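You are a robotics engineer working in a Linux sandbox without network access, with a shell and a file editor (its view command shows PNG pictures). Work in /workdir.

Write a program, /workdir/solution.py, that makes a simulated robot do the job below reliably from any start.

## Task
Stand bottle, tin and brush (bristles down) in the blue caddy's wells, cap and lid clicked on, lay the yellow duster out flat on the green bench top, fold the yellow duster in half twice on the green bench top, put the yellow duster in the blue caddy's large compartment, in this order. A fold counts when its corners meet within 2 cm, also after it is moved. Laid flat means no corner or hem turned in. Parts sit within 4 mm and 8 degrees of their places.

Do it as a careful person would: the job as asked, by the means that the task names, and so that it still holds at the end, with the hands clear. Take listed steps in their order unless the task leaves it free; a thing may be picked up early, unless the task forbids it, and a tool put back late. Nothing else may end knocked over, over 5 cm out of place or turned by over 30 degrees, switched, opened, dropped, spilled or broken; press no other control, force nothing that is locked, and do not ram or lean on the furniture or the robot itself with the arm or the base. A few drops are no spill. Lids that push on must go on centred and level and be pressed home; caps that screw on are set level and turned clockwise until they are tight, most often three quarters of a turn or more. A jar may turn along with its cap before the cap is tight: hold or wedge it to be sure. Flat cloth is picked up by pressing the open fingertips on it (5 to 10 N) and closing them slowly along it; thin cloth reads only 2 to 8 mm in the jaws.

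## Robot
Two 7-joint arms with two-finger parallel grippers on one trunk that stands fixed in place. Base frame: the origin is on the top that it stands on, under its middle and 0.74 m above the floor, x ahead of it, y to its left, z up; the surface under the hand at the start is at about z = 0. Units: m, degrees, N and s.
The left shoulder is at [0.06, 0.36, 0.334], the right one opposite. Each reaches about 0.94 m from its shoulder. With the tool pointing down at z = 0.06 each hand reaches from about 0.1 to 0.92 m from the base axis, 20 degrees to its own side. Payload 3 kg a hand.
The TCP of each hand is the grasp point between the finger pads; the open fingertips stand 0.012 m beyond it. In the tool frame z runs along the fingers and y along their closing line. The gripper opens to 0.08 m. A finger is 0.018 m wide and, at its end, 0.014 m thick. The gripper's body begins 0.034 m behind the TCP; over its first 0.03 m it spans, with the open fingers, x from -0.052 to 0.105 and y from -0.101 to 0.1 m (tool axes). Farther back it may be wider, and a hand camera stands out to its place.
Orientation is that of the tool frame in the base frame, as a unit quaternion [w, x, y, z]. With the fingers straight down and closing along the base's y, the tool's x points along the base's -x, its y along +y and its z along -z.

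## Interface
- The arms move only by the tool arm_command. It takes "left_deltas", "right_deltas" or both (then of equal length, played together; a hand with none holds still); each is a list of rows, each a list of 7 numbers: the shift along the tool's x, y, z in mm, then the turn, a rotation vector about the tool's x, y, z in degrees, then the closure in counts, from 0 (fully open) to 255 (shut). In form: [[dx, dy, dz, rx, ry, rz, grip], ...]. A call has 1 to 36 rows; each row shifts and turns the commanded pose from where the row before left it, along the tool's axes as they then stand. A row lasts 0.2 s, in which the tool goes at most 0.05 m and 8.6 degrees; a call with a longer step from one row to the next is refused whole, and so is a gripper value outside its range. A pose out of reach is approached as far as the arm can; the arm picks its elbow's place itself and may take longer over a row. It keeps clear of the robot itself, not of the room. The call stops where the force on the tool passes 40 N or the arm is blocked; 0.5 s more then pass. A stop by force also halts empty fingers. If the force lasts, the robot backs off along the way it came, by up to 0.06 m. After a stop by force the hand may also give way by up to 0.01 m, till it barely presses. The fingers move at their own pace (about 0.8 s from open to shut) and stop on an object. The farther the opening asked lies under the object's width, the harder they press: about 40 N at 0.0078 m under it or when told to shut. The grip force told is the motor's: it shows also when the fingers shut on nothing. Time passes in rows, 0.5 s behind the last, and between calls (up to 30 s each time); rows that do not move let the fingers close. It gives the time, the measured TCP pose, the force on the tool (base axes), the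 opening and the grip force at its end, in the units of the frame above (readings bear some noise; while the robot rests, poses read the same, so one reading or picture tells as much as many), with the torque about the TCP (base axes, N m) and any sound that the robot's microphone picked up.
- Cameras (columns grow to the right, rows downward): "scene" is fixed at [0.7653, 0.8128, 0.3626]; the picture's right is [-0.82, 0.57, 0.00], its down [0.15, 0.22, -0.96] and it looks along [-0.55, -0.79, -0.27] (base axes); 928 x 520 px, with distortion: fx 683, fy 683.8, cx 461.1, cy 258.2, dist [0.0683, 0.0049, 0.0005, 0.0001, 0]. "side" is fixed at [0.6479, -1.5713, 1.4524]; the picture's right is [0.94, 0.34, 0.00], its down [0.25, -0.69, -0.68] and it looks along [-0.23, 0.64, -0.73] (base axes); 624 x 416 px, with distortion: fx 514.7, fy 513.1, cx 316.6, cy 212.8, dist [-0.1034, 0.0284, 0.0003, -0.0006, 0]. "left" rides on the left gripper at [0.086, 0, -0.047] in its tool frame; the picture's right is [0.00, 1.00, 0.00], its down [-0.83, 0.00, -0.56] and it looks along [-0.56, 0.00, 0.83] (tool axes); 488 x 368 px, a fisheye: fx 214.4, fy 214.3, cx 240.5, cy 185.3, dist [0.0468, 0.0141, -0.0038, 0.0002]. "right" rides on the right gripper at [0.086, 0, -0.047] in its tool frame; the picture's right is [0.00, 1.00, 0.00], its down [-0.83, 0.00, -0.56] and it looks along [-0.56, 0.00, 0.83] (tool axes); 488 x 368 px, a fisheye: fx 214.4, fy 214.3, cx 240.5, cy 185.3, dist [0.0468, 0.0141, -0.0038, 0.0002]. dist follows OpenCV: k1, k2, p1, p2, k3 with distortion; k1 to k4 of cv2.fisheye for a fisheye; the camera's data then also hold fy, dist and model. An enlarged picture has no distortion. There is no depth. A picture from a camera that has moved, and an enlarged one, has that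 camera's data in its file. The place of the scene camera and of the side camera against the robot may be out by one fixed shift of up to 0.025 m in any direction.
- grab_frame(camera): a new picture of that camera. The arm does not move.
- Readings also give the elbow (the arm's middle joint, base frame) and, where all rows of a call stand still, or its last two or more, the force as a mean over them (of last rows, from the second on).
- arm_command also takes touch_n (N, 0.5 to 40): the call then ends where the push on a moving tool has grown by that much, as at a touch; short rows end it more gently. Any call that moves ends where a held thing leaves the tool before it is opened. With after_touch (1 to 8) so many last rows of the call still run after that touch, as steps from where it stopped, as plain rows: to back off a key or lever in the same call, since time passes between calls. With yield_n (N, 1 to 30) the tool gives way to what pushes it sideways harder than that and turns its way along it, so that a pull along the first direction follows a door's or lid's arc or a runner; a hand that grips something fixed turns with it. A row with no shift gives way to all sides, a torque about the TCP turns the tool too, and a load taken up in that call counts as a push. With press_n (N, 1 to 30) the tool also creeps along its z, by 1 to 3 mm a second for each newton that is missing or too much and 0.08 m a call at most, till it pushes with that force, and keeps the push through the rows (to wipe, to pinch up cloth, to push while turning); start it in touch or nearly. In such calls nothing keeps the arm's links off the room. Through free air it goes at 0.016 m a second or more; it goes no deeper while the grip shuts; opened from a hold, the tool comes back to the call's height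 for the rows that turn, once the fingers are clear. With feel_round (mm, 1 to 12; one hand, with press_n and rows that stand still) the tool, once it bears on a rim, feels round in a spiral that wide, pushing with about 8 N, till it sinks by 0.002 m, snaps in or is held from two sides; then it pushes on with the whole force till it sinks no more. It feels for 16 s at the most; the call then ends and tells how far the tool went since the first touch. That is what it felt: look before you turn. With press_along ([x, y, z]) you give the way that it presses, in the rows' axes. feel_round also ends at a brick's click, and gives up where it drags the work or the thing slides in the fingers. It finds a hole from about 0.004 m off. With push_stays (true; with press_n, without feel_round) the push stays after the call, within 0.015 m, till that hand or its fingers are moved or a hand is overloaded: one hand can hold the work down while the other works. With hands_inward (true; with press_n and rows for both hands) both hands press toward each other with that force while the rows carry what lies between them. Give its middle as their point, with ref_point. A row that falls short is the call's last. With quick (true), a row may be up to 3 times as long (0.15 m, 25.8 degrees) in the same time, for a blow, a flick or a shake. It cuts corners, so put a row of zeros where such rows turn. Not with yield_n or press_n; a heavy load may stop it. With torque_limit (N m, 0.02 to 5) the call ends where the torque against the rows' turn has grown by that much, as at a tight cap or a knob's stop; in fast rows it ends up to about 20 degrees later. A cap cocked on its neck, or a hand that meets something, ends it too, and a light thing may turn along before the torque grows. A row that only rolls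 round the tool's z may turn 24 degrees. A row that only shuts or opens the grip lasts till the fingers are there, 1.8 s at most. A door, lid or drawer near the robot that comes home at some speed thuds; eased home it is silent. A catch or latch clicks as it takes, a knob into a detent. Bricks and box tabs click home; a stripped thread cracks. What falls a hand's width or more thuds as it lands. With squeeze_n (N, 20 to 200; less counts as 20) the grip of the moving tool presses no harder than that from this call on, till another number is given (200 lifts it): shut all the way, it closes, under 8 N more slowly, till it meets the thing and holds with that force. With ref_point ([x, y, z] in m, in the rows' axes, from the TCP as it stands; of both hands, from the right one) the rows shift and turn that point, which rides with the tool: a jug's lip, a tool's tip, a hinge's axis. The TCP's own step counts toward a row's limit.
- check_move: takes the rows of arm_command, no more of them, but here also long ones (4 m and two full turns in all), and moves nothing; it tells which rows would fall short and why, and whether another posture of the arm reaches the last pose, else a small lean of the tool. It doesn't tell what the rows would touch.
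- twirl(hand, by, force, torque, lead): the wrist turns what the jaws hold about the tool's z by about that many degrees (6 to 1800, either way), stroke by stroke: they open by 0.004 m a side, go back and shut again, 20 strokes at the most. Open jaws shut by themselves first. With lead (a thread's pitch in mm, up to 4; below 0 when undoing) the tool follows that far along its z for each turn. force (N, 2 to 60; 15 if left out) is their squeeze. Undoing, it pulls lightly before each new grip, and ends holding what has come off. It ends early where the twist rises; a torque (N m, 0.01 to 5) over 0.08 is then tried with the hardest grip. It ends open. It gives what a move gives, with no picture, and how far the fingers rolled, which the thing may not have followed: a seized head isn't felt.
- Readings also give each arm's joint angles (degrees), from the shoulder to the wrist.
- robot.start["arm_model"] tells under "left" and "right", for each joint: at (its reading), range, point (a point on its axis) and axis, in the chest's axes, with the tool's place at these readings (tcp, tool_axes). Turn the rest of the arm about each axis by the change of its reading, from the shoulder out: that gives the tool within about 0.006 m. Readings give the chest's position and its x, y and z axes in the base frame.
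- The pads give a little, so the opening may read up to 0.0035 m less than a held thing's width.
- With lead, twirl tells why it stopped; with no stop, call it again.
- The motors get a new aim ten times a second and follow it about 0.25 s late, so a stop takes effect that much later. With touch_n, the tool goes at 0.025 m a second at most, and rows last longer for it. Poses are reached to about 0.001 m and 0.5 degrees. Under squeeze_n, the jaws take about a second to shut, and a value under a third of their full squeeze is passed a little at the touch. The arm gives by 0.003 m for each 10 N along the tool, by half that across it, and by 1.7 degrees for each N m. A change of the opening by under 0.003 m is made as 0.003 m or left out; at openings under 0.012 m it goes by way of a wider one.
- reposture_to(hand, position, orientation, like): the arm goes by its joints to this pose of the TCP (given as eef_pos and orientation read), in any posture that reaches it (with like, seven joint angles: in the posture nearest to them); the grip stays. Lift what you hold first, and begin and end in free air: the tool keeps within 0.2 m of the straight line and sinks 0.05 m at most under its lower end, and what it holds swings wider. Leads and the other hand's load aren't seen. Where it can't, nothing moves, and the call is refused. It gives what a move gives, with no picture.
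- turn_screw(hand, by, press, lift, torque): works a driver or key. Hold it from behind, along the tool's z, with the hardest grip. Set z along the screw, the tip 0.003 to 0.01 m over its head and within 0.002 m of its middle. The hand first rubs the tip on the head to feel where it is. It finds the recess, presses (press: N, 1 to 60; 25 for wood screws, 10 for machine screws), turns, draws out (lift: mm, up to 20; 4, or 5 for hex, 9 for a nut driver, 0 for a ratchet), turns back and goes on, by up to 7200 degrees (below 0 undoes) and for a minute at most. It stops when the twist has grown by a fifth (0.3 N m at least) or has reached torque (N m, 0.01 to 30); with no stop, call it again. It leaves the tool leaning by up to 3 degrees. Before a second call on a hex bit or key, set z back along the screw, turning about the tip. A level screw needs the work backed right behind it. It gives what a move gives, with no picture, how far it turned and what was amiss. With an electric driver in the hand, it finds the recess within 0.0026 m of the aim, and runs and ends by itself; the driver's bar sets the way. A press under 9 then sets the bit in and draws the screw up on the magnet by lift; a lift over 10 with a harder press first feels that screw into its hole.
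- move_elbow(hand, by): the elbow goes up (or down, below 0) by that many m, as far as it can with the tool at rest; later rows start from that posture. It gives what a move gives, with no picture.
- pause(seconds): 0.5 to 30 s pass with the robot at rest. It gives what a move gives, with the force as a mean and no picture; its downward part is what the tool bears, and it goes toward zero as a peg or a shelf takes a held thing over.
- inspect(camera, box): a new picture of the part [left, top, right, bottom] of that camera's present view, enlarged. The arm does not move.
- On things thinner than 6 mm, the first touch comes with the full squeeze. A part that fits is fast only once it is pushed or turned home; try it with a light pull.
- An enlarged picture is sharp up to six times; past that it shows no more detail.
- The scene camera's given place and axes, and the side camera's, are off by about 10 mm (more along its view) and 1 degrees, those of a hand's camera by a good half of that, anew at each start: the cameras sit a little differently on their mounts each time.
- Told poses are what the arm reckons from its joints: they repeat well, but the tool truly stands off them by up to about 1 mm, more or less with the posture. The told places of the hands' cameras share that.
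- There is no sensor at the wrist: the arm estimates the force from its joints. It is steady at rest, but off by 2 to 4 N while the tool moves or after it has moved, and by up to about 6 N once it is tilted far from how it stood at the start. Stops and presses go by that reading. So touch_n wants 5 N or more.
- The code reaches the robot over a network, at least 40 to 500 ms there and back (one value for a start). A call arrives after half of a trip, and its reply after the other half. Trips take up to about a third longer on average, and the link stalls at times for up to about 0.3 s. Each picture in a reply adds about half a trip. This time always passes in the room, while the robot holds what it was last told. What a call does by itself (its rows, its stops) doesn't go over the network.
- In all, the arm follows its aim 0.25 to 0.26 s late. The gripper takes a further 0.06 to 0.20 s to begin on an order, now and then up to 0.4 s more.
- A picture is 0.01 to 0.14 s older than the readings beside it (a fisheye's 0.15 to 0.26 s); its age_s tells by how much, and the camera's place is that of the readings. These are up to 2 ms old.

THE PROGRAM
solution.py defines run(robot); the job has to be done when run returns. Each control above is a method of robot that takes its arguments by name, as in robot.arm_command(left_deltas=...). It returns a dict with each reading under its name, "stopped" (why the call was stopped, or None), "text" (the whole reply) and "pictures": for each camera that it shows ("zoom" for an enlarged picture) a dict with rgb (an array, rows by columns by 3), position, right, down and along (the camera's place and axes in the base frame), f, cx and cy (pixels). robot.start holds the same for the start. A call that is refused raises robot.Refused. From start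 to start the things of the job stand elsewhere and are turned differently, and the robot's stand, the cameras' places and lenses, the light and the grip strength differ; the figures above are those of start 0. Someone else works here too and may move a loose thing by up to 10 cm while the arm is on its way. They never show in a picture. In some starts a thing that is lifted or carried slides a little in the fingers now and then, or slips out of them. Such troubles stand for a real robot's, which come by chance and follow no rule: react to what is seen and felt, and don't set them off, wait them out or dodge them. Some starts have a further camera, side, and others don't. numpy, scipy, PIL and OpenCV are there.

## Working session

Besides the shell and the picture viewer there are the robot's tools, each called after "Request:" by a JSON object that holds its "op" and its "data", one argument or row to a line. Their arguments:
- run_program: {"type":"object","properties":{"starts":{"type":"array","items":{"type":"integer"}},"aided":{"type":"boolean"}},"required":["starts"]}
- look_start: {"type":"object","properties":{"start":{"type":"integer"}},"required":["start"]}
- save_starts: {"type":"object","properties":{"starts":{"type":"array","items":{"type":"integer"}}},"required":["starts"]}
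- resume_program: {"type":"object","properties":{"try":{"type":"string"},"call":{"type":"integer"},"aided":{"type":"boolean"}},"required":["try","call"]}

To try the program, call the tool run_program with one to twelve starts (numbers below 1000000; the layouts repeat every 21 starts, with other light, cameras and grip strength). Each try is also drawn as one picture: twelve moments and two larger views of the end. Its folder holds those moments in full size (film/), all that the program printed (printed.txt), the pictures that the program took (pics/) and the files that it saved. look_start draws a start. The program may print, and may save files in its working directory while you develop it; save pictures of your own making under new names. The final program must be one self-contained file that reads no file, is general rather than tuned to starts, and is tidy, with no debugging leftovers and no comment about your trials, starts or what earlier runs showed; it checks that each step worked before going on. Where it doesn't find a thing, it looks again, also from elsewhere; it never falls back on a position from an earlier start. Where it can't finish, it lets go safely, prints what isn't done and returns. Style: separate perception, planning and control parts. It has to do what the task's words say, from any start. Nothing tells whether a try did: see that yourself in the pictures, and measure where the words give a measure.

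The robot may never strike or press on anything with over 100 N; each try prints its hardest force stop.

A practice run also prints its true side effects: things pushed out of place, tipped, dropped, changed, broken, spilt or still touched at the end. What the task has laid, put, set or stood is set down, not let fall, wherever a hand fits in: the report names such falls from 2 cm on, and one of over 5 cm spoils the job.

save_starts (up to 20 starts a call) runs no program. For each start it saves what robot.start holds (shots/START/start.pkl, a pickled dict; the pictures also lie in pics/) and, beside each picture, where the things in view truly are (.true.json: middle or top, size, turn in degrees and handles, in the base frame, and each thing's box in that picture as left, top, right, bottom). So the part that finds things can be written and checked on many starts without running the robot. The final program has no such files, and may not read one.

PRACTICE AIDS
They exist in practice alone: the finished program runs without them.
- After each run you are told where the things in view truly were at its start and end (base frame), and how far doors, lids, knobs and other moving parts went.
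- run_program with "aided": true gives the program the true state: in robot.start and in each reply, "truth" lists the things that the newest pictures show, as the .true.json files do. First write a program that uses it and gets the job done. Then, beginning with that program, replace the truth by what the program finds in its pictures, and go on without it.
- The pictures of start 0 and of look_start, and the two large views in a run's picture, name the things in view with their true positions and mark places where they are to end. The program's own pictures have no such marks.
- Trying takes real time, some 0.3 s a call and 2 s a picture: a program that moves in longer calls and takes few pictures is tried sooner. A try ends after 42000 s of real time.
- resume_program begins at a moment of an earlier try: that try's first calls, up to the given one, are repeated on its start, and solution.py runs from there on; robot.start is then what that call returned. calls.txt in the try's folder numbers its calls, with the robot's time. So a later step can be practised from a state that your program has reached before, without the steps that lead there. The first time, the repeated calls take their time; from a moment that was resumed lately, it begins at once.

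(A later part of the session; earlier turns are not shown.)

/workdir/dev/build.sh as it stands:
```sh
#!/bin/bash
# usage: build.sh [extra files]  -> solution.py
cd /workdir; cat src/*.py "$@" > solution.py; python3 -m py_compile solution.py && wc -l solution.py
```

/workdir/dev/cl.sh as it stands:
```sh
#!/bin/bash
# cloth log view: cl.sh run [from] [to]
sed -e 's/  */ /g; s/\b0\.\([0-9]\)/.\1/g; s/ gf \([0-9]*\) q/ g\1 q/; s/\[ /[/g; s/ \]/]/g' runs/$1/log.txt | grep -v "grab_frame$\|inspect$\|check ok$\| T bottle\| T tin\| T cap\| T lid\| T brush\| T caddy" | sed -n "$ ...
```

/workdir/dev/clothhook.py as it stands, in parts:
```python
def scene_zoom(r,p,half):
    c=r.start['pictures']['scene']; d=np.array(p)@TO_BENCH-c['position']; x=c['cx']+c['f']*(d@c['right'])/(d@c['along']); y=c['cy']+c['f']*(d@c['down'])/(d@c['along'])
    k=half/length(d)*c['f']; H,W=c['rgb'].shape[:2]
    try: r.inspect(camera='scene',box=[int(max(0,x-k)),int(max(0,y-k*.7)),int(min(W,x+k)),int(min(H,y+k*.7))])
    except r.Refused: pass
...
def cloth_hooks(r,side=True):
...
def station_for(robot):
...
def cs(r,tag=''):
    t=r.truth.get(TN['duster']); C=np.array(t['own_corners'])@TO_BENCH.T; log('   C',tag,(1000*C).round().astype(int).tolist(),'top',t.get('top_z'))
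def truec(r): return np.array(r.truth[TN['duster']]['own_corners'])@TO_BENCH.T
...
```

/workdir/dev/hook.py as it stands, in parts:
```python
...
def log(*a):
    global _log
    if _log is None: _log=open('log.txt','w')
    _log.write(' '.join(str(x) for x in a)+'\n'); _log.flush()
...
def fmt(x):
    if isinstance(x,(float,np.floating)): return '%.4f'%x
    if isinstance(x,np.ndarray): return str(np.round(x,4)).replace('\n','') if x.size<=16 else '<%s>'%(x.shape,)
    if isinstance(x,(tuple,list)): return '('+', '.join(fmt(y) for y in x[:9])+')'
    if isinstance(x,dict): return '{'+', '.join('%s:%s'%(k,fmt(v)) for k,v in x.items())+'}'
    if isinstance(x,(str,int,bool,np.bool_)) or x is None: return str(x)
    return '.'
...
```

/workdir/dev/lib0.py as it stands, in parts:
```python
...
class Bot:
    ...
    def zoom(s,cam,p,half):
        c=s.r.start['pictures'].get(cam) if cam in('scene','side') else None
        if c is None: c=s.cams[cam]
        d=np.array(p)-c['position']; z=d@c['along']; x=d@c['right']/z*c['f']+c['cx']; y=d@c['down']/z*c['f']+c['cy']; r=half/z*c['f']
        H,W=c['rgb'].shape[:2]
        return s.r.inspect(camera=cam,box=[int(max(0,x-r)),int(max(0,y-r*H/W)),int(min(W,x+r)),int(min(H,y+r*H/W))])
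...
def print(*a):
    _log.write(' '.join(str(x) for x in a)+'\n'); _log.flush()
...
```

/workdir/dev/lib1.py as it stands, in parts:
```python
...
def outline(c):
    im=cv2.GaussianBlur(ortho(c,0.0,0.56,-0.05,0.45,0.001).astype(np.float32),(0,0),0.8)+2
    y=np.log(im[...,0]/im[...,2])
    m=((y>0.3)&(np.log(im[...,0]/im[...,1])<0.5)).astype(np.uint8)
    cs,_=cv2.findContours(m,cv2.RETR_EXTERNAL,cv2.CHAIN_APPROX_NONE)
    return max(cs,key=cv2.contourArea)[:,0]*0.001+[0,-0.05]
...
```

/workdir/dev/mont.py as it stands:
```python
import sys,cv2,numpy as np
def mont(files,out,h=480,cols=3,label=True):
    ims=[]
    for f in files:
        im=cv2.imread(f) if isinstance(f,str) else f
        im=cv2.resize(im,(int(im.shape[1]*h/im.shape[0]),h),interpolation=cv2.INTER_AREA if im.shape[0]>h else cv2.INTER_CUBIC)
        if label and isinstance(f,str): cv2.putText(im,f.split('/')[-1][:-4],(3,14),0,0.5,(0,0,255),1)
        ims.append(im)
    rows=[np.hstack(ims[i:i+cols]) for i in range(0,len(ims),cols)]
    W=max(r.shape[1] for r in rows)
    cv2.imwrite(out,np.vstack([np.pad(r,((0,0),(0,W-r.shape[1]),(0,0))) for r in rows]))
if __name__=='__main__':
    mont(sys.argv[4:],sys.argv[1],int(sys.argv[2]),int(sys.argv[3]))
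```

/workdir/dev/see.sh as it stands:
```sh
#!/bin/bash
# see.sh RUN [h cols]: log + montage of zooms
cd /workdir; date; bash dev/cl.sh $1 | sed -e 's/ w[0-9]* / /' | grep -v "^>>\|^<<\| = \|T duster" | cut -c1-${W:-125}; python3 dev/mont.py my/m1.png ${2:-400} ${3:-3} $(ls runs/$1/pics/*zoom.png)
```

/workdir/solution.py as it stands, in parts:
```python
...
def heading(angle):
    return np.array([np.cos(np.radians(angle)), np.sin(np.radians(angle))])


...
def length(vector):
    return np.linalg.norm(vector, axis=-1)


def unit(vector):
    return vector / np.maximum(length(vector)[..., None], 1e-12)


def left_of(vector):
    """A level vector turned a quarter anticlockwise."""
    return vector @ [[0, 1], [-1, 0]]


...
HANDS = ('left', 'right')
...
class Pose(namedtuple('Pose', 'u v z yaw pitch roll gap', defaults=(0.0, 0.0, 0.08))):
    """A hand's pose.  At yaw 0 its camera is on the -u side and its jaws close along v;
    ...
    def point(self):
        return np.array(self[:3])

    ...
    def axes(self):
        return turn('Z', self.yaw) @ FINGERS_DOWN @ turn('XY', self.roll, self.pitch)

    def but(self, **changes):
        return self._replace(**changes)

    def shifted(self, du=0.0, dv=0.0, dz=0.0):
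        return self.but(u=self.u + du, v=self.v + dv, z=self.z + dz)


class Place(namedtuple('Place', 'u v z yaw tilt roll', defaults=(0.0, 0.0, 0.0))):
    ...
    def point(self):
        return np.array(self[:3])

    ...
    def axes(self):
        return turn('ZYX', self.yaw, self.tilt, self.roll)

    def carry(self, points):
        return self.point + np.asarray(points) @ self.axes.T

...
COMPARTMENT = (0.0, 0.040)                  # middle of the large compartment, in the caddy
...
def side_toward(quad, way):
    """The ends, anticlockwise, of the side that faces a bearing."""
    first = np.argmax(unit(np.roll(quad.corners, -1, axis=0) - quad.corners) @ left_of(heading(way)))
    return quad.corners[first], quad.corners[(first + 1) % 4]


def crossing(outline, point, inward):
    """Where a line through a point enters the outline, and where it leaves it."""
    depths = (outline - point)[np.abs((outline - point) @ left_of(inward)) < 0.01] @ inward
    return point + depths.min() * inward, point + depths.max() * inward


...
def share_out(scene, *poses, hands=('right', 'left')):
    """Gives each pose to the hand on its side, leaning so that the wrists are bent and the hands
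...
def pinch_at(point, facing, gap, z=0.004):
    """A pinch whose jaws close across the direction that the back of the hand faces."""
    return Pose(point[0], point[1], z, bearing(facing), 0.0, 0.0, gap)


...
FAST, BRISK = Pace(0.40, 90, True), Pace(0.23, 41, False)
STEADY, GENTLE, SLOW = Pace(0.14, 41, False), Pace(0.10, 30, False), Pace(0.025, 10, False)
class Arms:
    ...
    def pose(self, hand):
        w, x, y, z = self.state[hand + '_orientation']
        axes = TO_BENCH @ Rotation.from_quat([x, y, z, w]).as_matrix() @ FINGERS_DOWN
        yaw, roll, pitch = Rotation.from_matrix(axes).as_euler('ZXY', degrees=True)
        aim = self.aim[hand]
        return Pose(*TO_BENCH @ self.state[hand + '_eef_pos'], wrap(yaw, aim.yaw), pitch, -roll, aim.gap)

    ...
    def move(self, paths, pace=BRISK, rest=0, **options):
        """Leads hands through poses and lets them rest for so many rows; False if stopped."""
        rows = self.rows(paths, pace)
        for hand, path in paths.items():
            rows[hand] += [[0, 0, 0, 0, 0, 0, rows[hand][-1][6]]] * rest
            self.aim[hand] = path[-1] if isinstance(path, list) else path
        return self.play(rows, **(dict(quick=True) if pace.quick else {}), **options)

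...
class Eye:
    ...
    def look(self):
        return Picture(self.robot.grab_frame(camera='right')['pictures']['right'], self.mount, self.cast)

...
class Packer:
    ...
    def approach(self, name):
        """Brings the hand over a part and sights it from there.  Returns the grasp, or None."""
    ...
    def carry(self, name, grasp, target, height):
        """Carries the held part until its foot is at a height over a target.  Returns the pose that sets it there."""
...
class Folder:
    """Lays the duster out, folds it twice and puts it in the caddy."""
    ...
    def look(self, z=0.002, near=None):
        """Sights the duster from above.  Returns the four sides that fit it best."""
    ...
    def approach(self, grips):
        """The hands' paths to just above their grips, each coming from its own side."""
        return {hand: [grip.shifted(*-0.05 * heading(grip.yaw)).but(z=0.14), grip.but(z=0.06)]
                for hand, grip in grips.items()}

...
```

Request:
{"op": "resume_program", "data": {
  "try": "050_start8",
  "call": 73,
  "aided": true
}}

```text
start 8: the program ran to its end; ended at 190 s after 18 calls; force stops 1, the hardest at 40 N; side effects: none; picture: runs/051_start8/film.png
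truly, at the start (base frame, m): spray bottle middle [0.05, 0.149, 0.051], turned 134.0 degrees; polish tin middle [0.136, 0.182, 0.025], turned 134.0 degrees; grille brush middle [0.241, 0.283, 0.025], turned 134.0 degrees; teal cap middle [0.106, 0.105, 0.02], turned 134.0 degrees; red lid middle [0.194, 0.238, 0.014], turned 134.0 degrees; yellow duster middle [0.354, -0.015, 0.019], its own corners [[0.332, -0.123, 0.001], [0.287, -0.022, 0.001], [0.302, -0.011, 0.013], [0.46, -0.025, 0.001]], 25% lying open; green bench top top [0.247, -0.177, 0.0], turned 135.0 degrees; blue caddy's large compartment top [0.636, -0.24, 0.004], turned 135.0 degrees; blue caddy middle [0.608, -0.269, 0.013], turned 135.0 degrees; care kit board middle [0.157, 0.203, 0.004], turned 134.0 degrees; side rail middle [0.476, -0.167, -0.172], turned -45.0 degrees
truly, at the end (base frame, m): spray bottle middle [0.05, 0.149, 0.051], turned 134.0 degrees; polish tin middle [0.136, 0.182, 0.025], turned 134.0 degrees; grille brush middle [0.241, 0.283, 0.025], turned 134.0 degrees; teal cap middle [0.106, 0.105, 0.02], turned 134.0 degrees; red lid middle [0.194, 0.238, 0.014], turned 134.0 degrees; yellow duster middle [0.509, -0.057, 0.005], its own corners [[0.508, -0.152, 0.001], [0.501, -0.154, 0.001], [0.509, -0.159, 0.011], [0.508, -0.139, 0.007]], 25% lying open; green bench top top [0.247, -0.177, 0.0], turned 135.0 degrees; blue caddy's large compartment top [0.636, -0.24, 0.004], turned 135.0 degrees; care kit board middle [0.157, 0.203, 0.004], turned 134.0 degrees; blue caddy middle [0.608, -0.269, 0.013], turned 135.0 degrees
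truly, parts that move: brown postal box left front ear turns from 90 (shut) to 0 (open) degrees: -0 at the start, -0 to -0 on the way, -0 at the end; brown postal box inner wall turns from 90 (shut) to 0 (open) degrees: 0 at the start, 0 to 0 on the way, 0 at the end; brown postal box wall top turns from 90 (shut) to 0 (open) degrees: -0 at the start, -0 to -0 on the way, -0 at the end
```

```bash
cd /workdir; bash dev/see.sh $(ls runs | tail -1) 400 4
```

```text
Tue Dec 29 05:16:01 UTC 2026
 #1 t159.9 l [.1933 .3794 .0153] [-89.9 -9.7 -2.7] F [-0. -0. 4.] gap .0062 g10 q [142 -46 -127 144 -72 27 -59]
 #1 t159.9 r [.1921 .2645 .0147] [89.9 -.3 2.9] F [-0. 2. 2.] gap .005 g4 q [60 28 -2 137 -6 15 19]
 C shut [[463, 252, 3], [458, 246, 1], [191, 252, 4], [192, 263, 8]] top .018
 #3 t163.8 l [.3149 .3787 .1107] [-90.1 -10. -1.2] F [0. -2. 0.] gap .0059 g10 q [145 -49 -112 126 -52 46 -69]
 #3 t163.8 r [.314 .2623 .1117] [90. -.2 1.2] F [-3. 4. -2.] gap .0034 g28 q [46 11 -2 143 -2 26 0]
 C top [[463, 252, 3], [458, 246, 1], [313, 250, 101], [314, 260, 105]] top .115
 #5 t167.3 l [.4358 .3787 .0241] [-89.7 -9.7 .4] F [-1. -3. 1.] gap .0062 g9 q [164 -76 -116 95 -66 60 -67]
 #5 t167.3 r [.4321 .2617 .0263] [90.1 -.5 -0.] F [-0. 6. 3.] gap .0034 g28 q [31 27 -2 137 4 16 -19]
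 C down [[466, 252, 3], [463, 247, 1], [431, 250, 16], [432, 260, 19]] top .03
 #7 t169.8 l [.458 .3801 .0243] [-89.7 -9.6 .2] F [-0. 1. 0.] gap .0454 g0 q [164 -87 -107 88 -77 70 -67]
 #7 t169.8 r [.4537 .2598 .0243] [90.2 -.1 -.1] F [-1. 1. -2.] gap .0448 g0 q [29 28 -2 136 4 16 -21]
 C open [[465, 252, 2], [462, 245, 1], [460, 250, 23], [451, 256, 12]] top .027
 #9 t172.1 l [.4581 .3801 .0603] [-89.7 -9.6 .2] F [-1. 1. 0.] gap .0454 g0 q [163 -84 -104 90 -75 72 -66]
 #9 t172.1 r [.4533 .2594 .0604] [90.2 -.2 .1] F [0. 1. -3.] gap .0448 g0 q [30 22 -3 137 3 21 -21]
 C free [[465, 252, 2], [462, 245, 1], [460, 250, 23], [451, 256, 12]] top .027
 #11 t175.8 l [.4597 .3787 .0188] [-89.7 -9.6 .6] F [-0. 1. 0.] gap .0 g22 q [164 -90 -105 87 -80 72 -66]
 #11 t175.8 r [.456 .2618 .019] [89.7 -.7 -.2] F [1. 1. 1.] gap .0 g22 q [28 29 -1 135 3 16 -21]
 #12 t178.8 l [.4598 .3787 .0174] [-89.7 -9.4 .4] F [-0. 1. 6.] gap .0 g22 q [164 -90 -105 87 -80 71 -66]
 #12 t178.8 r [.4564 .2625 .0172] [89.7 -.8 -.2] F [-0. 1. 8.] gap .0 g21 q [28 29 -1 135 3 15 -21]
 C iron [[467, 252, 0], [463, 245, 1], [473, 248, 3], [457, 261, 3]] top .021
 #13 t180.5 l [.4596 .3777 .0666] [-89.7 -9.5 .5] F [-1. 1. -0.] gap .0 g22 q [163 -85 -103 89 -76 74 -66]
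 #13 t180.5 r [.4559 .2618 .0663] [89.7 -.7 -.1] F [-1. 3. -2.] gap .0 g22 q [28 21 -2 137 2 21 -20]
 C ironed [[467, 252, 1], [463, 245, 1], [472, 247, 11], [457, 261, 7]] top .021
 #15 t184.1 l [.0995 .5411 .2195] [-35. -.2 0.] F [0. 1. -0.] gap .0798 g0 q [86 -70 -76 148 -68 80 -25]
 #15 t184.1 r [.3566 .3724 .3265] [124.9 20. .1] F [-0. 1. -0.] gap .0801 g0 q [38 17 6 95 -13 85 -33]
 #16 t187.7 swing l [.1001 .5403 .2193] [-35.2 0. .2] F [-0. 1. 0.] gap .0798 g0 q [2 -16 5 154 2 42 -75]
 PAIRS 01:7/7 02:7/12 03:13/14 12:9/14 13:17/18 23:20/20 open .25
 QUAD [[.325, .254], [.472, .249], [.476, .394], [.33, .398]] sides [147. 145. 146. 144.] dent 6 skew 1
```

View /workdir/my/m1.png

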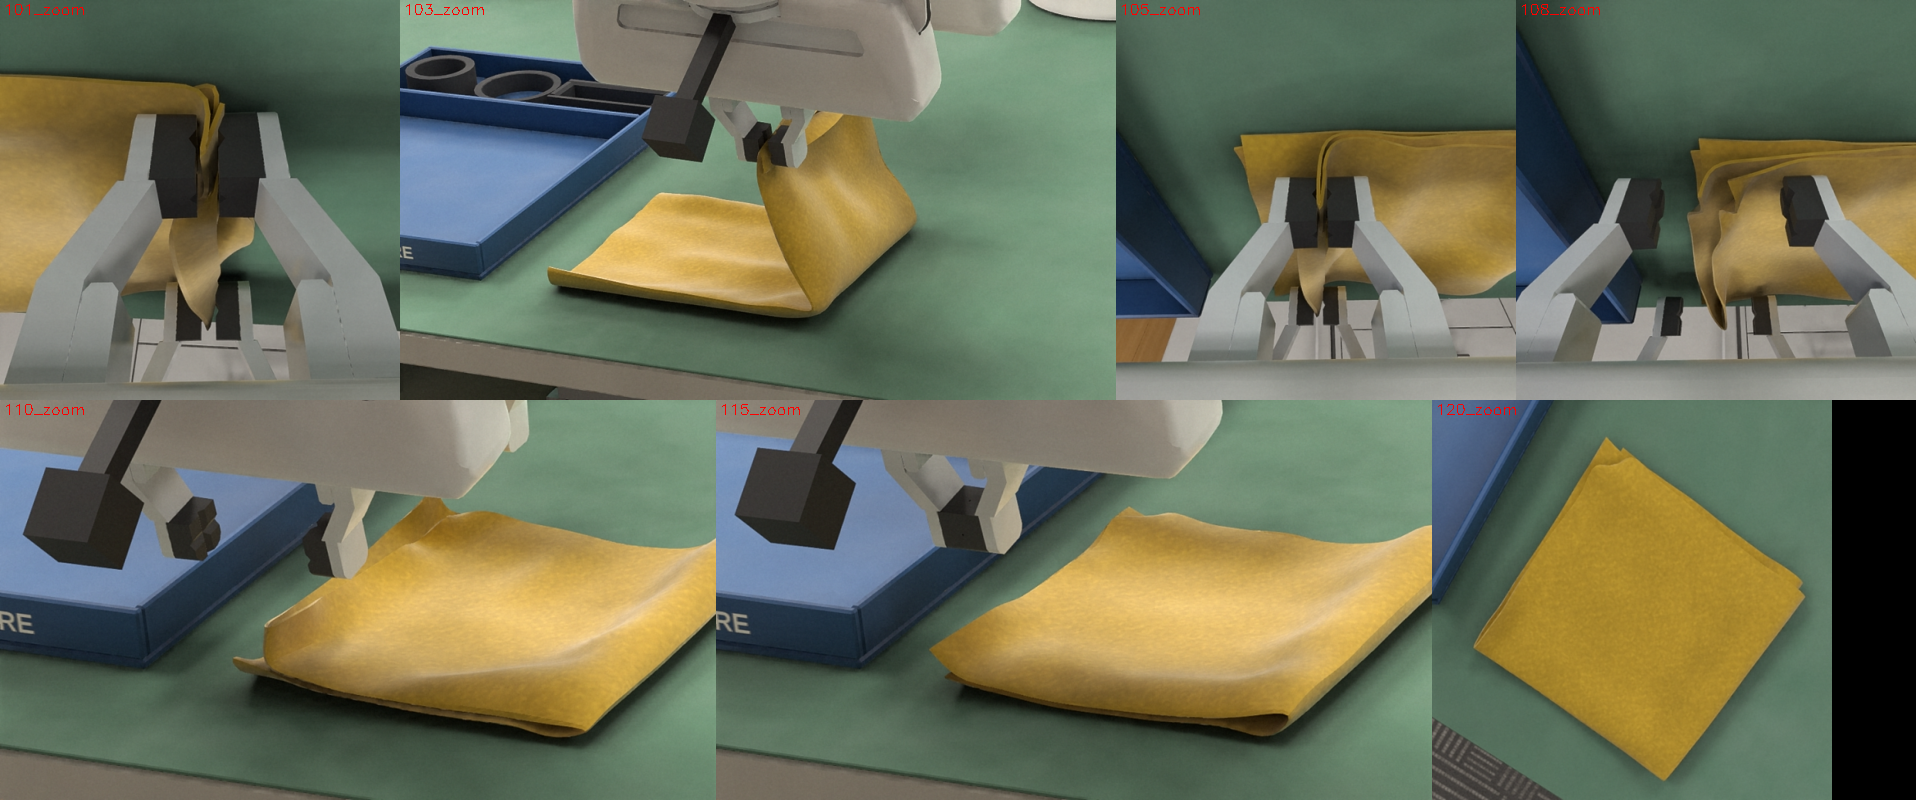

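```bash
cd /workdir; python3 - <<'EOF'
from PIL import Image
import glob
fs=sorted(glob.glob('runs/051_start8/pics/*zoom.png')); print(fs)
ims=[]
for f,b in ((fs[0],(.3,.1,.75,.55)),(fs[3],(.3,.28,.7,.68)),(fs[6],(.3,.05,.6,.35))):
    im=Image.open(f); w,h=im.size; ims.append(im.crop((int(b[0]*w),int(b[1]*h),int(b[2]*w),int(b[3]*h))).resize((560,560),Image.LANCZOS))
o=Image.new('RGB',(1680,560))
for i,im in enumerate(ims): o.paste(im,(560*i,0))
o.save('my/m2.png')
EOF
sed -n '/^def duster_outline/,$p' src/b_see.py
```

```text
['runs/051_start8/pics/101_zoom.png', 'runs/051_start8/pics/103_zoom.png', 'runs/051_start8/pics/105_zoom.png', 'runs/051_start8/pics/108_zoom.png', 'runs/051_start8/pics/110_zoom.png', 'runs/051_start8/pics/115_zoom.png', 'runs/051_start8/pics/120_zoom.png']
def duster_outline(picture, z):
    """The outline of the largest yellow blob on the bench, taken to lie at a height:
    anticlockwise, with a point to each millimetre."""
    for outline in blobs(picture.mask('yellow'), 150):
        points = picture.spot(outline, z)[::-1, :2]
        if on_bench(points.mean(axis=0)):
            points = (points + np.roll(points, 1, axis=0) + np.roll(points, -1, axis=0)) / 3
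            points = points if cv2.contourArea(points.astype(np.float32), True) > 0 else points[::-1]
            way = np.cumsum(length(points - np.roll(points, 1, axis=0)))
            return np.column_stack([np.interp(np.arange(0, way[-1], 0.001), way, x, period=way[-1]) for x in points.T])
    return None


def middle_of(outline):
    moments = cv2.moments((1000 * outline).astype(np.float32))
    return np.array([moments['m10'], moments['m01']]) / moments['m00'] / 1000


def find_tips(outline):
    """The outline's sharp outward corners."""
    def ahead(steps):
        return np.roll(outline, -steps, axis=0)

    legs = np.stack([unit(ahead(23) - ahead(6)), unit(ahead(-23) - ahead(-6))], axis=1)
    chords = unit(ahead(10) - outline), unit(ahead(-10) - outline)
    sharpness = np.where((left_of(chords[0]) * chords[1]).sum(axis=1) > 0, (chords[0] * chords[1]).sum(axis=1), -1)
    peaks = sharpness >= np.max([np.roll(sharpness, steps) for steps in range(-15, 16)], axis=0)
    angles = np.degrees(np.arccos(np.clip((legs[:, 0] * legs[:, 1]).sum(axis=1), -1, 1)))
    return [Tip(outline[i], legs[i], angles[i]) for i in np.flatnonzero(peaks & (sharpness > -0.65) & (angles < 112))]


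def fit_quad(outline):
    """The outline's four outermost corners, anticlockwise from that toward -u and -v."""
    box = cv2.boxPoints(cv2.minAreaRect((1000 * outline).astype(np.float32)))
    along, across = unit(box[1] - box[0]), unit(box[2] - box[1])
    diagonals = np.array([-along - across, along - across, along + across, across - along])
    ends = outline[np.argmax(outline @ diagonals.T, axis=0)]
    ends = np.roll(ends, -np.argmin(ends.sum(axis=1)), axis=0)
    frame = (1000 * ends).astype(np.float32)
    dent = max(abs(cv2.pointPolygonTest(frame, tuple(1000 * point), True)) for point in outline[::3]) / 1000
    return Quad(ends, length(np.roll(ends, -1, axis=0) - ends), dent)


def side_toward(quad, way):
    """The ends, anticlockwise, of the side that faces a bearing."""
    first = np.argmax(unit(np.roll(quad.corners, -1, axis=0) - quad.corners) @ left_of(heading(way)))
    return quad.corners[first], quad.corners[(first + 1) % 4]


def crossing(outline, point, inward):
    """Where a line through a point enters the outline, and where it leaves it."""
    depths = (outline - point)[np.abs((outline - point) @ left_of(inward)) < 0.01] @ inward
    return point + depths.min() * inward, point + depths.max() * inward


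def duster_is_gone(picture, outline):
    """Whether bare bench now shows where the duster's border lay."""
    border = outline + 0.008 * left_of(unit(np.roll(outline, -5, axis=0) - np.roll(outline, 5, axis=0)))
    pixels = picture.project(np.column_stack([border, np.zeros(len(border))]))
    colours = picture.sample(pixels[picture.shows(pixels)][None]) if picture.shows(pixels).any() else None
    return colours is not None and picture.mask('green', colours).sum() > 0.4 * picture.mask('yellow', colours).sum()
```

View /workdir/my/m2.png

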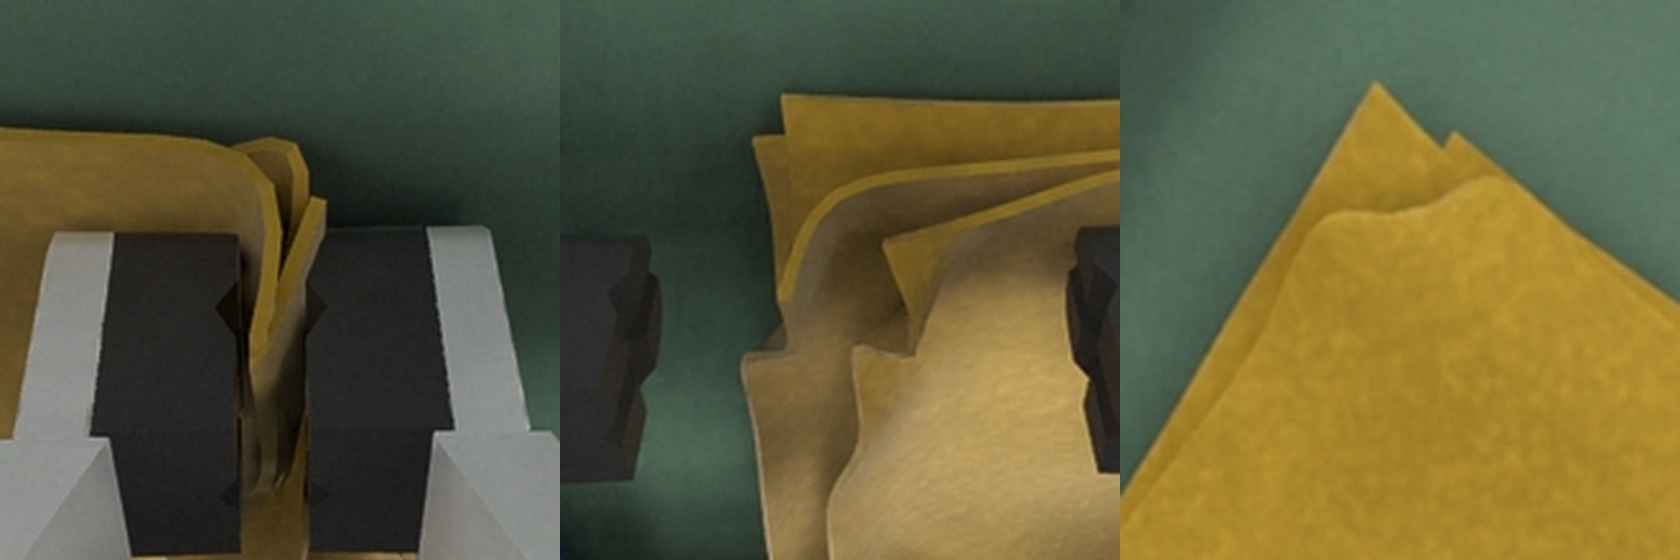

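```bash
cd /workdir; cat >> dev/clothhook.py <<'EOF'
def sweep(A,hands,inward,force,step=.007,last=.015):
    P={h:A.pose(h) for h in hands}; g0=max(p.gap for p in P.values()); gs=np.linspace(g0,last,int((g0-last)/step)+2)[1:]
    A.move({h:[p]*3+[p.shifted(*(g0-g)/2*inward).but(gap=g) for g in gs] for h,p in P.items()},press_n=force)
    return A.move({h:A.pose(h).but(gap=0.0).shifted(*(last-.005)/2*inward,0.001) for h in hands})
def edge_pinch(edge,inward,facing,d,roll,z):
    gap=d+.006; p=pinch_at(edge+(d-gap/2)*inward,facing,gap,z)
    return p.but(roll=roll*np.sign(left_of(facing)@inward)*-1)
def fold2(f,r,q,way,inh=.020,inc=.014,d=.036,roll=2.5,force=9,over=.003):
    A=f.arms; al=heading(way); a,b=side_toward(q,way+180); ta,tb=side_toward(q,way)[::-1]
    if a[1]>b[1]: a,b,ta,tb=b,a,tb,ta
    al=unit(ta+tb-a-b); ac=left_of(al)*np.sign(left_of(al)[1])
    hem=lambda p: p+((f.outline[length(f.outline-p)<.03]-p)@ac).min()*ac
    cre=lambda p: p+((f.outline[length(f.outline-p)<.03]-p)@ac).max()*ac
    E=[crossing(f.outline,p,al)[0] for p in (hem(a)+inh*ac,cre(b)-inc*ac)]; T=[crossing(f.outline,p,al)[1] for p in (hem(ta)+inh*ac,cre(tb)-inc*ac)]
    log('E',fmt(E),'T',fmt(T))
    g=share_out(f.scene,edge_pinch(E[0],al,ac,d,roll,.006),edge_pinch(E[1],al,-ac,d,roll,.006)); log(fmt(g))
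    A.move(f.approach(g),FAST,rest=1); A.move(g,GENTLE); f.eye.zoom(A.pose('right').point-[0,0,.01],.04)
    sweep(A,HANDS,al,force); f.eye.zoom(A.pose('right').point,.04); cs(r,'shut')
    P={h:A.pose(h) for h in HANDS}; T={'right':T[0]-(d-over)*al,'left':T[1]-(d-over)*al}
    arc=[(.02,.03),(.11,.06),(.29,.095),(.5,.112),(.72,.095),(.9,.055),(1,.025)]
    path={h:[p.shifted(*s*(T[h]-p.point[:2])).but(z=z,roll=p.roll*(1-s)) for s,z in arc] for h,p in P.items()}
    mid=np.mean(list(T.values()),axis=0)
    A.move({h:p[:2] for h,p in path.items()},GENTLE,rest=1); f.eye.zoom(A.pose('right').point-[0,0,.03],.07); cs(r,'lift')
    if np.sort(truec(r)[:,2])[2]<.025: return
    A.move({h:p[2:] for h,p in path.items()},STEADY); cs(r,'down')
    P={h:A.pose(h) for h in HANDS}
    A.move({h:[p.shifted(*g/2*al).but(gap=g) for g in (.015,.03,.045)]+[p.shifted(*.0225*al).but(gap=.045,z=.06)] for h,p in P.items()},GENTLE); f.eye.zoom(A.pose('right').point-[0,0,.05],.05); cs(r,'free')
    A.move({h:[p.but(z=z,gap=0).shifted(*s*al) for s,z in ((-.015,.06),(-.015,.06),(-.015,.024),(d-.012,.023))+((d-.012,.0145),)*10+((d-.012,.06),)] for h,p in P.items()},GENTLE)
    f.eye.zoom(A.pose('right').point-[0,0,.05],.05); cs(r,'ironed')
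    return f.look(.009,mid-.04*al)
def stow(f,r,q,way,d=.032,roll=3,force=8):
    A=f.arms; a,b=side_toward(q,way); inw=left_of(unit(b-a)); nose=crossing(f.outline,(a+b)/2,inw)[0]
    fac=left_of(inw)*np.sign(left_of(inw)[1])
    g=share_out(f.scene,edge_pinch(nose,inw,fac,d,roll,.009)); log(fmt(g))
    A.move(f.approach(g),FAST,rest=1); A.move(g,GENTLE); f.eye.zoom(A.pose('right').point-[0,0,.01],.09)
    sweep(A,['right'],inw,force); f.eye.zoom(A.pose('right').point,.09); cs(r,'shut')
    cad=f.scene.caddy; w=heading(cad.yaw); end=cad.carry([COMPARTMENT[0]+.074-d+.005,COMPARTMENT[1]+.005,0])[:2]
    p=A.pose('right'); Q=lambda s,z: Pose(*(end-s*w),z,cad.yaw+90,5,0,0.0)
    A.move({'right':[p.shifted(*-.01*inw).but(z=.05),Q(.27,.10),Q(.17,.10)]},STEADY); scene_zoom(r,[.45,.28,.04],.16); cs(r,'mid')
    A.move({'right':[Q(.10,.09),Q(.03,.05),Q(0,.028)]},GENTLE); scene_zoom(r,[.62,.28,.02],.14); cs(r,'in')
    p=A.pose('right'); A.move({'right':[p.shifted(*g/2*w).but(gap=g) for g in (.015,.03)]+[p.shifted(*.015*w).but(gap=.03,z=.08)]},GENTLE); cs(r,'free')
    q=f.look(.012,end-.04*w); scene_zoom(r,[.62,.28,.02],.14); return q
EOF
cat > dev/x52.py <<'EOF'
def run(robot):
    try:
        r,st=station_for(robot); cloth_hooks(r,False); f=Folder(st); A=f.arms
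        q=f.look(.004,f.lays.spot+(0,.05)); cs(r)
        q=fold2(f,r,q,180)
        if q: stow(f,r,q,0)
    except Exception: log(traceback.format_exc()); print('crash')
EOF
bash dev/build.sh dev/hook.py dev/clothhook.py dev/x52.py; python3 - <<'EOF'
import sys; sys.path.insert(0,'/workdir')
from solution import *
for inw,fac in (((1.,0),(0,1.)),((1.,0),(0,-1.)),((-1.,0),(0,1.))):
    p=edge_pinch(np.zeros(2),np.array(inw),np.array(fac),.036,2.5,0); print(inw,p.yaw,p.roll, [(p.axes@[0,s*.02,.012]).round(4) for s in (1,-1)])
EOF
```

```text
1559 solution.py
(1.0, 0) 90.0 2.5 [array([-0.0195,  0.    , -0.0129]), array([ 0.0205, -0.    , -0.0111])]
(1.0, 0) -90.0 -2.5 [array([ 0.0205,  0.    , -0.0111]), array([-0.0195, -0.    , -0.0129])]
(-1.0, 0) 90.0 -2.5 [array([-0.0205,  0.    , -0.0111]), array([ 0.0195, -0.    , -0.0129])]
```

Request:
{"op": "resume_program", "data": {
  "try": "032_start8",
  "call": 66,
  "aided": true
}}

```text
start 8: the program ran to its end; ended at 201 s after 35 calls; force stops 0; side effects: none; picture: runs/052_start8/film.png
truly, at the start (base frame, m): spray bottle middle [0.05, 0.149, 0.051], turned 134.0 degrees; polish tin middle [0.136, 0.182, 0.025], turned 134.0 degrees; grille brush middle [0.241, 0.283, 0.025], turned 134.0 degrees; teal cap middle [0.106, 0.105, 0.02], turned 134.0 degrees; red lid middle [0.194, 0.238, 0.014], turned 134.0 degrees; yellow duster middle [0.354, -0.015, 0.019], its own corners [[0.332, -0.123, 0.001], [0.287, -0.022, 0.001], [0.302, -0.011, 0.013], [0.46, -0.025, 0.001]], 25% lying open; green bench top top [0.247, -0.177, 0.0], turned 135.0 degrees; blue caddy's large compartment top [0.636, -0.24, 0.004], turned 135.0 degrees; blue caddy middle [0.608, -0.269, 0.013],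 turned 135.0 degrees; care kit board middle [0.157, 0.203, 0.004], turned 134.0 degrees; side rail middle [0.476, -0.167, -0.172], turned -45.0 degrees
truly, at the end (base frame, m): spray bottle middle [0.05, 0.149, 0.051], turned 134.0 degrees; polish tin middle [0.136, 0.182, 0.025], turned 134.0 degrees; grille brush middle [0.241, 0.283, 0.025], turned 134.0 degrees; teal cap middle [0.106, 0.105, 0.02], turned 134.0 degrees; red lid middle [0.194, 0.238, 0.014], turned 134.0 degrees; yellow duster middle [0.635, -0.233, 0.008], its own corners [[0.544, -0.241, 0.02], [0.538, -0.229, 0.02], [0.533, -0.226, 0.007], [0.537, -0.228, 0.005]], 26% lying open; green bench top top [0.247, -0.177, 0.0], turned 135.0 degrees; blue caddy's large compartment top [0.636, -0.24, 0.004], turned 135.0 degrees; blue caddy middle [0.608, -0.269, 0.013], turned 135.0 degrees; care kit board middle [0.157, 0.203, 0.004], turned 134.0 degrees
truly, parts that move: brown postal box left front ear turns from 90 (shut) to 0 (open) degrees: -0 at the start, -0 to -0 on the way, -0 at the end; brown postal box inner wall turns from 90 (shut) to 0 (open) degrees: 0 at the start, 0 to 0 on the way, 0 at the end; brown postal box wall top turns from 90 (shut) to 0 (open) degrees: -0 at the start, -0 to -0 on the way, -0 at the end
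```

```bash
cd /workdir; bash dev/see.sh $(ls runs | tail -1) 380 5
```

```text
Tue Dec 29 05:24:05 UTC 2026
 #1 t141.8 l [.0997 .5395 .2201] [-34.9 -0. -.3] F [0. 0. -0.] gap .0798 g0 q [-20 -18 28 155 13 42 -82]
 #1 t141.8 r [.2768 .3592 .3254] [132.6 20. -.1] F [1. -2. -1.] gap .0801 g0 q [49 14 2 99 -12 84 -33]
 PAIRS 01:7/8 02:300/300 03:297/297 12:296/296 13:293/294 23:5/5 open .5
 QUAD [[.17, .25], [.464, .25], [.472, .391], [.17, .394]] sides [294. 142. 302. 145.] dent 4 skew 5
 C [[470, 254, 3], [467, 247, 1], [170, 248, 5], [173, 252, 4]] top .015
E ([.4691 .269], [.4728 .3797]) T ([.1688 .2687], [.1689 .3825])
{right:(.4541, .2691, .0180, 89.7559, 0, -2.5000, .0420), left:(.4578, .3798, .0187, -90.2441, -5, 2.5000, .0420)}
 #4 t146.9 l [.458 .3785 .0608] [-90.3 -5.3 2.5] F [-1. -0. -1.] gap .0417 g0 q [2 56 43 91 -38 53 -78]
 #4 t146.9 r [.4538 .2674 .0599] [89.9 .1 -2.5] F [-0. -0. -1.] gap .042 g0 q [36 23 -8 135 14 24 -29]
 #5 t148.7 l [.4581 .3797 .0193] [-90.2 -5. 2.2] F [-0. -0. 1.] gap .0417 g0 q [1 62 44 89 -46 52 -75]
 #5 t148.7 r [.4537 .2703 .0185] [89.8 .1 -2.5] F [0. 2. -1.] gap .042 g0 q [34 30 -6 132 16 19 -31]
 #7 t151.9 l [.4465 .3798 .0145] [-90.4 -4.6 2.] F [2. -2. 9.] gap .0126 g0 q [0 61 44 92 -46 50 -74]
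 #7 t151.9 r [.4424 .271 .0145] [89.6 -.2 -2.6] F [3. 1. 8.] gap .0129 g1 q [35 30 -5 133 17 18 -30]
 #8 t153.9 l [.4408 .3794 .0144] [-90.6 -4.6 2.1] F [2. -0. 7.] gap .0104 g27 q [-1 60 44 94 -47 49 -74]
 #8 t153.9 r [.4366 .271 .0148] [89.3 -.1 -2.4] F [3. 1. 4.] gap .0048 g28 q [36 30 -5 133 17 18 -29]
 C shut [[438, 257, 1], [437, 262, 11], [175, 251, 6], [178, 255, 5]] top .023
 #10 t156.7 l [.4127 .3799 .0567] [-90.6 -4.8 2.3] F [0. -0. -0.] gap .0104 g26 q [-6 53 47 103 -44 49 -74]
 #10 t156.7 r [.409 .27 .0566] [89.4 .1 -2.5] F [0. 2. -2.] gap .0045 g28 q [40 23 -7 137 14 22 -24]
 C lift [[409, 255, 43], [410, 260, 53], [175, 251, 6], [178, 255, 5]] top .063
 #12 t160.9 l [.2013 .3806 .0239] [-90.5 -4.6 -.3] F [0. -2. 1.] gap .0104 g26 q [-24 34 44 144 -58 22 -63]
 #12 t160.9 r [.2017 .2691 .0249] [89.5 -.3 -0.] F [-1. 2. 2.] gap .0048 g28 q [61 27 -4 137 6 16 8]
 C down [[204, 255, 12], [203, 260, 22], [163, 254, 5], [168, 257, 3]] top .032
 #13 t163.0 l [.1795 .3815 .0601] [-90.5 -4.6 -.3] F [1. 0. 0.] gap .0445 g0 q [-34 26 54 151 -50 22 -70]
 #13 t163.0 r [.1802 .2677 .0589] [89.4 -.2 .4] F [0. 1. -2.] gap .0445 g0 q [64 22 -5 138 4 20 11]
 C free [[182, 254, 24], [177, 258, 18], [164, 253, 2], [168, 255, 1]] top .024
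 #15 t168.9 l [.1766 .3808 .0604] [-90.4 -4.7 -.2] F [1. 1. -0.] gap .0 g22 q [-35 26 55 151 -50 22 -70]
 #15 t168.9 r [.1768 .2698 .0608] [89.5 -.3 -.1] F [0. 1. -2.] gap .0 g22 q [66 22 -6 137 6 21 10]
 C ironed [[168, 252, 13], [166, 251, 13], [163, 252, 3], [168, 255, 1]] top .018
 #17 t172.3 l [.1002 .5402 .2191] [-35. -.2 0.] F [-1. -0. 0.] gap .0798 g0 q [-117 28 121 153 -33 48 -48]
 #17 t172.3 r [.1968 .3714 .3257] [135.2 20. -.1] F [-2. -0. -2.] gap .0798 g0 q [63 19 -6 93 -9 86 -31]
 PAIRS 01:2/2 02:5/11 03:4/13 12:3/10 13:4/13 23:5/5 open .27
 QUAD [[.166, .251], [.307, .241], [.318, .387], [.179, .399]] sides [141. 147. 140. 149.] dent 7 skew 0
{right:(.3050, .3146, .0210, 85.5386, 0, -3.0000, .0380)}
 #20 t176.7 r [.3052 .3145 .0599] [85.2 -.2 -2.9] F [0. 1. -0.] gap .0378 g0 q [55 26 -10 131 17 24 -10]
 #21 t178.1 r [.3048 .3156 .0213] [85.7 .4 -3.1] F [-0. 1. 0.] gap .0378 g0 q [52 31 -7 129 19 21 -12]
 #23 t181.5 r [.2942 .3169 .0149] [85.9 -.2 -3.] F [5. 1. 7.] gap .0134 g7 q [53 32 -6 129 19 20 -11]
 #24 t183.3 r [.2887 .3171 .0151] [85.6 0. -2.9] F [2. 2. 5.] gap .0106 g27 q [54 32 -6 128 19 20 -10]
 C shut [[168, 250, 13], [165, 250, 13], [163, 252, 3], [167, 255, 1]] top .02
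 #26 t187.4 r [.4955 .2846 .097] [90. 4.9 -.1] F [-2. 2. -1.] gap .0039 g8 q [41 23 -17 127 8 36 -27]
 C mid [[431, 214, 15], [422, 213, 14], [419, 214, 3], [423, 216, 1]] top .101
 #28 t191.5 r [.667 .286 .0282] [90. 5. 0.] F [-1. -0. 2.] gap .0045 g10 q [24 42 -16 106 13 38 -44]
 C in [[556, 215, 20], [542, 218, 21], [537, 217, 7], [540, 218, 5]] top .037
 #30 t194.7 r [.6821 .2862 .0794] [90.1 5.3 .2] F [-0. 2. -3.] gap .0305 g0 q [25 38 -19 105 12 43 -44]
 C free [[555, 214, 20], [542, 218, 20], [537, 217, 7], [541, 218, 5]] top .023
 #31 t197.1 l [.0999 .5406 .2197] [-35. -.2 0.] F [-1. -1. 0.] gap .0798 g0 q [-117 29 121 153 -34 48 -48]
 #31 t197.1 r [.6155 .3478 .3265] [101.4 19.7 -.4] F [-2. 0. -2.] gap .0801 g0 q [35 30 -22 78 -2 89 -42]
 #32 t198.6 swing r [.6144 .3491 .3264] [101.4 20.2 .1] F [-1. 1. -2.] gap .0801 g0 q [30 29 -14 78 -6 89 -39]
 PAIRS 01:13/13 02:19/23 03:15/21 12:6/14 13:1/15 23:4/5 open .26
 QUAD [[.539, .219], [.683, .212], [.689, .356], [.545, .364]] sides [145. 144. 143. 145.] dent 5 skew -2
```

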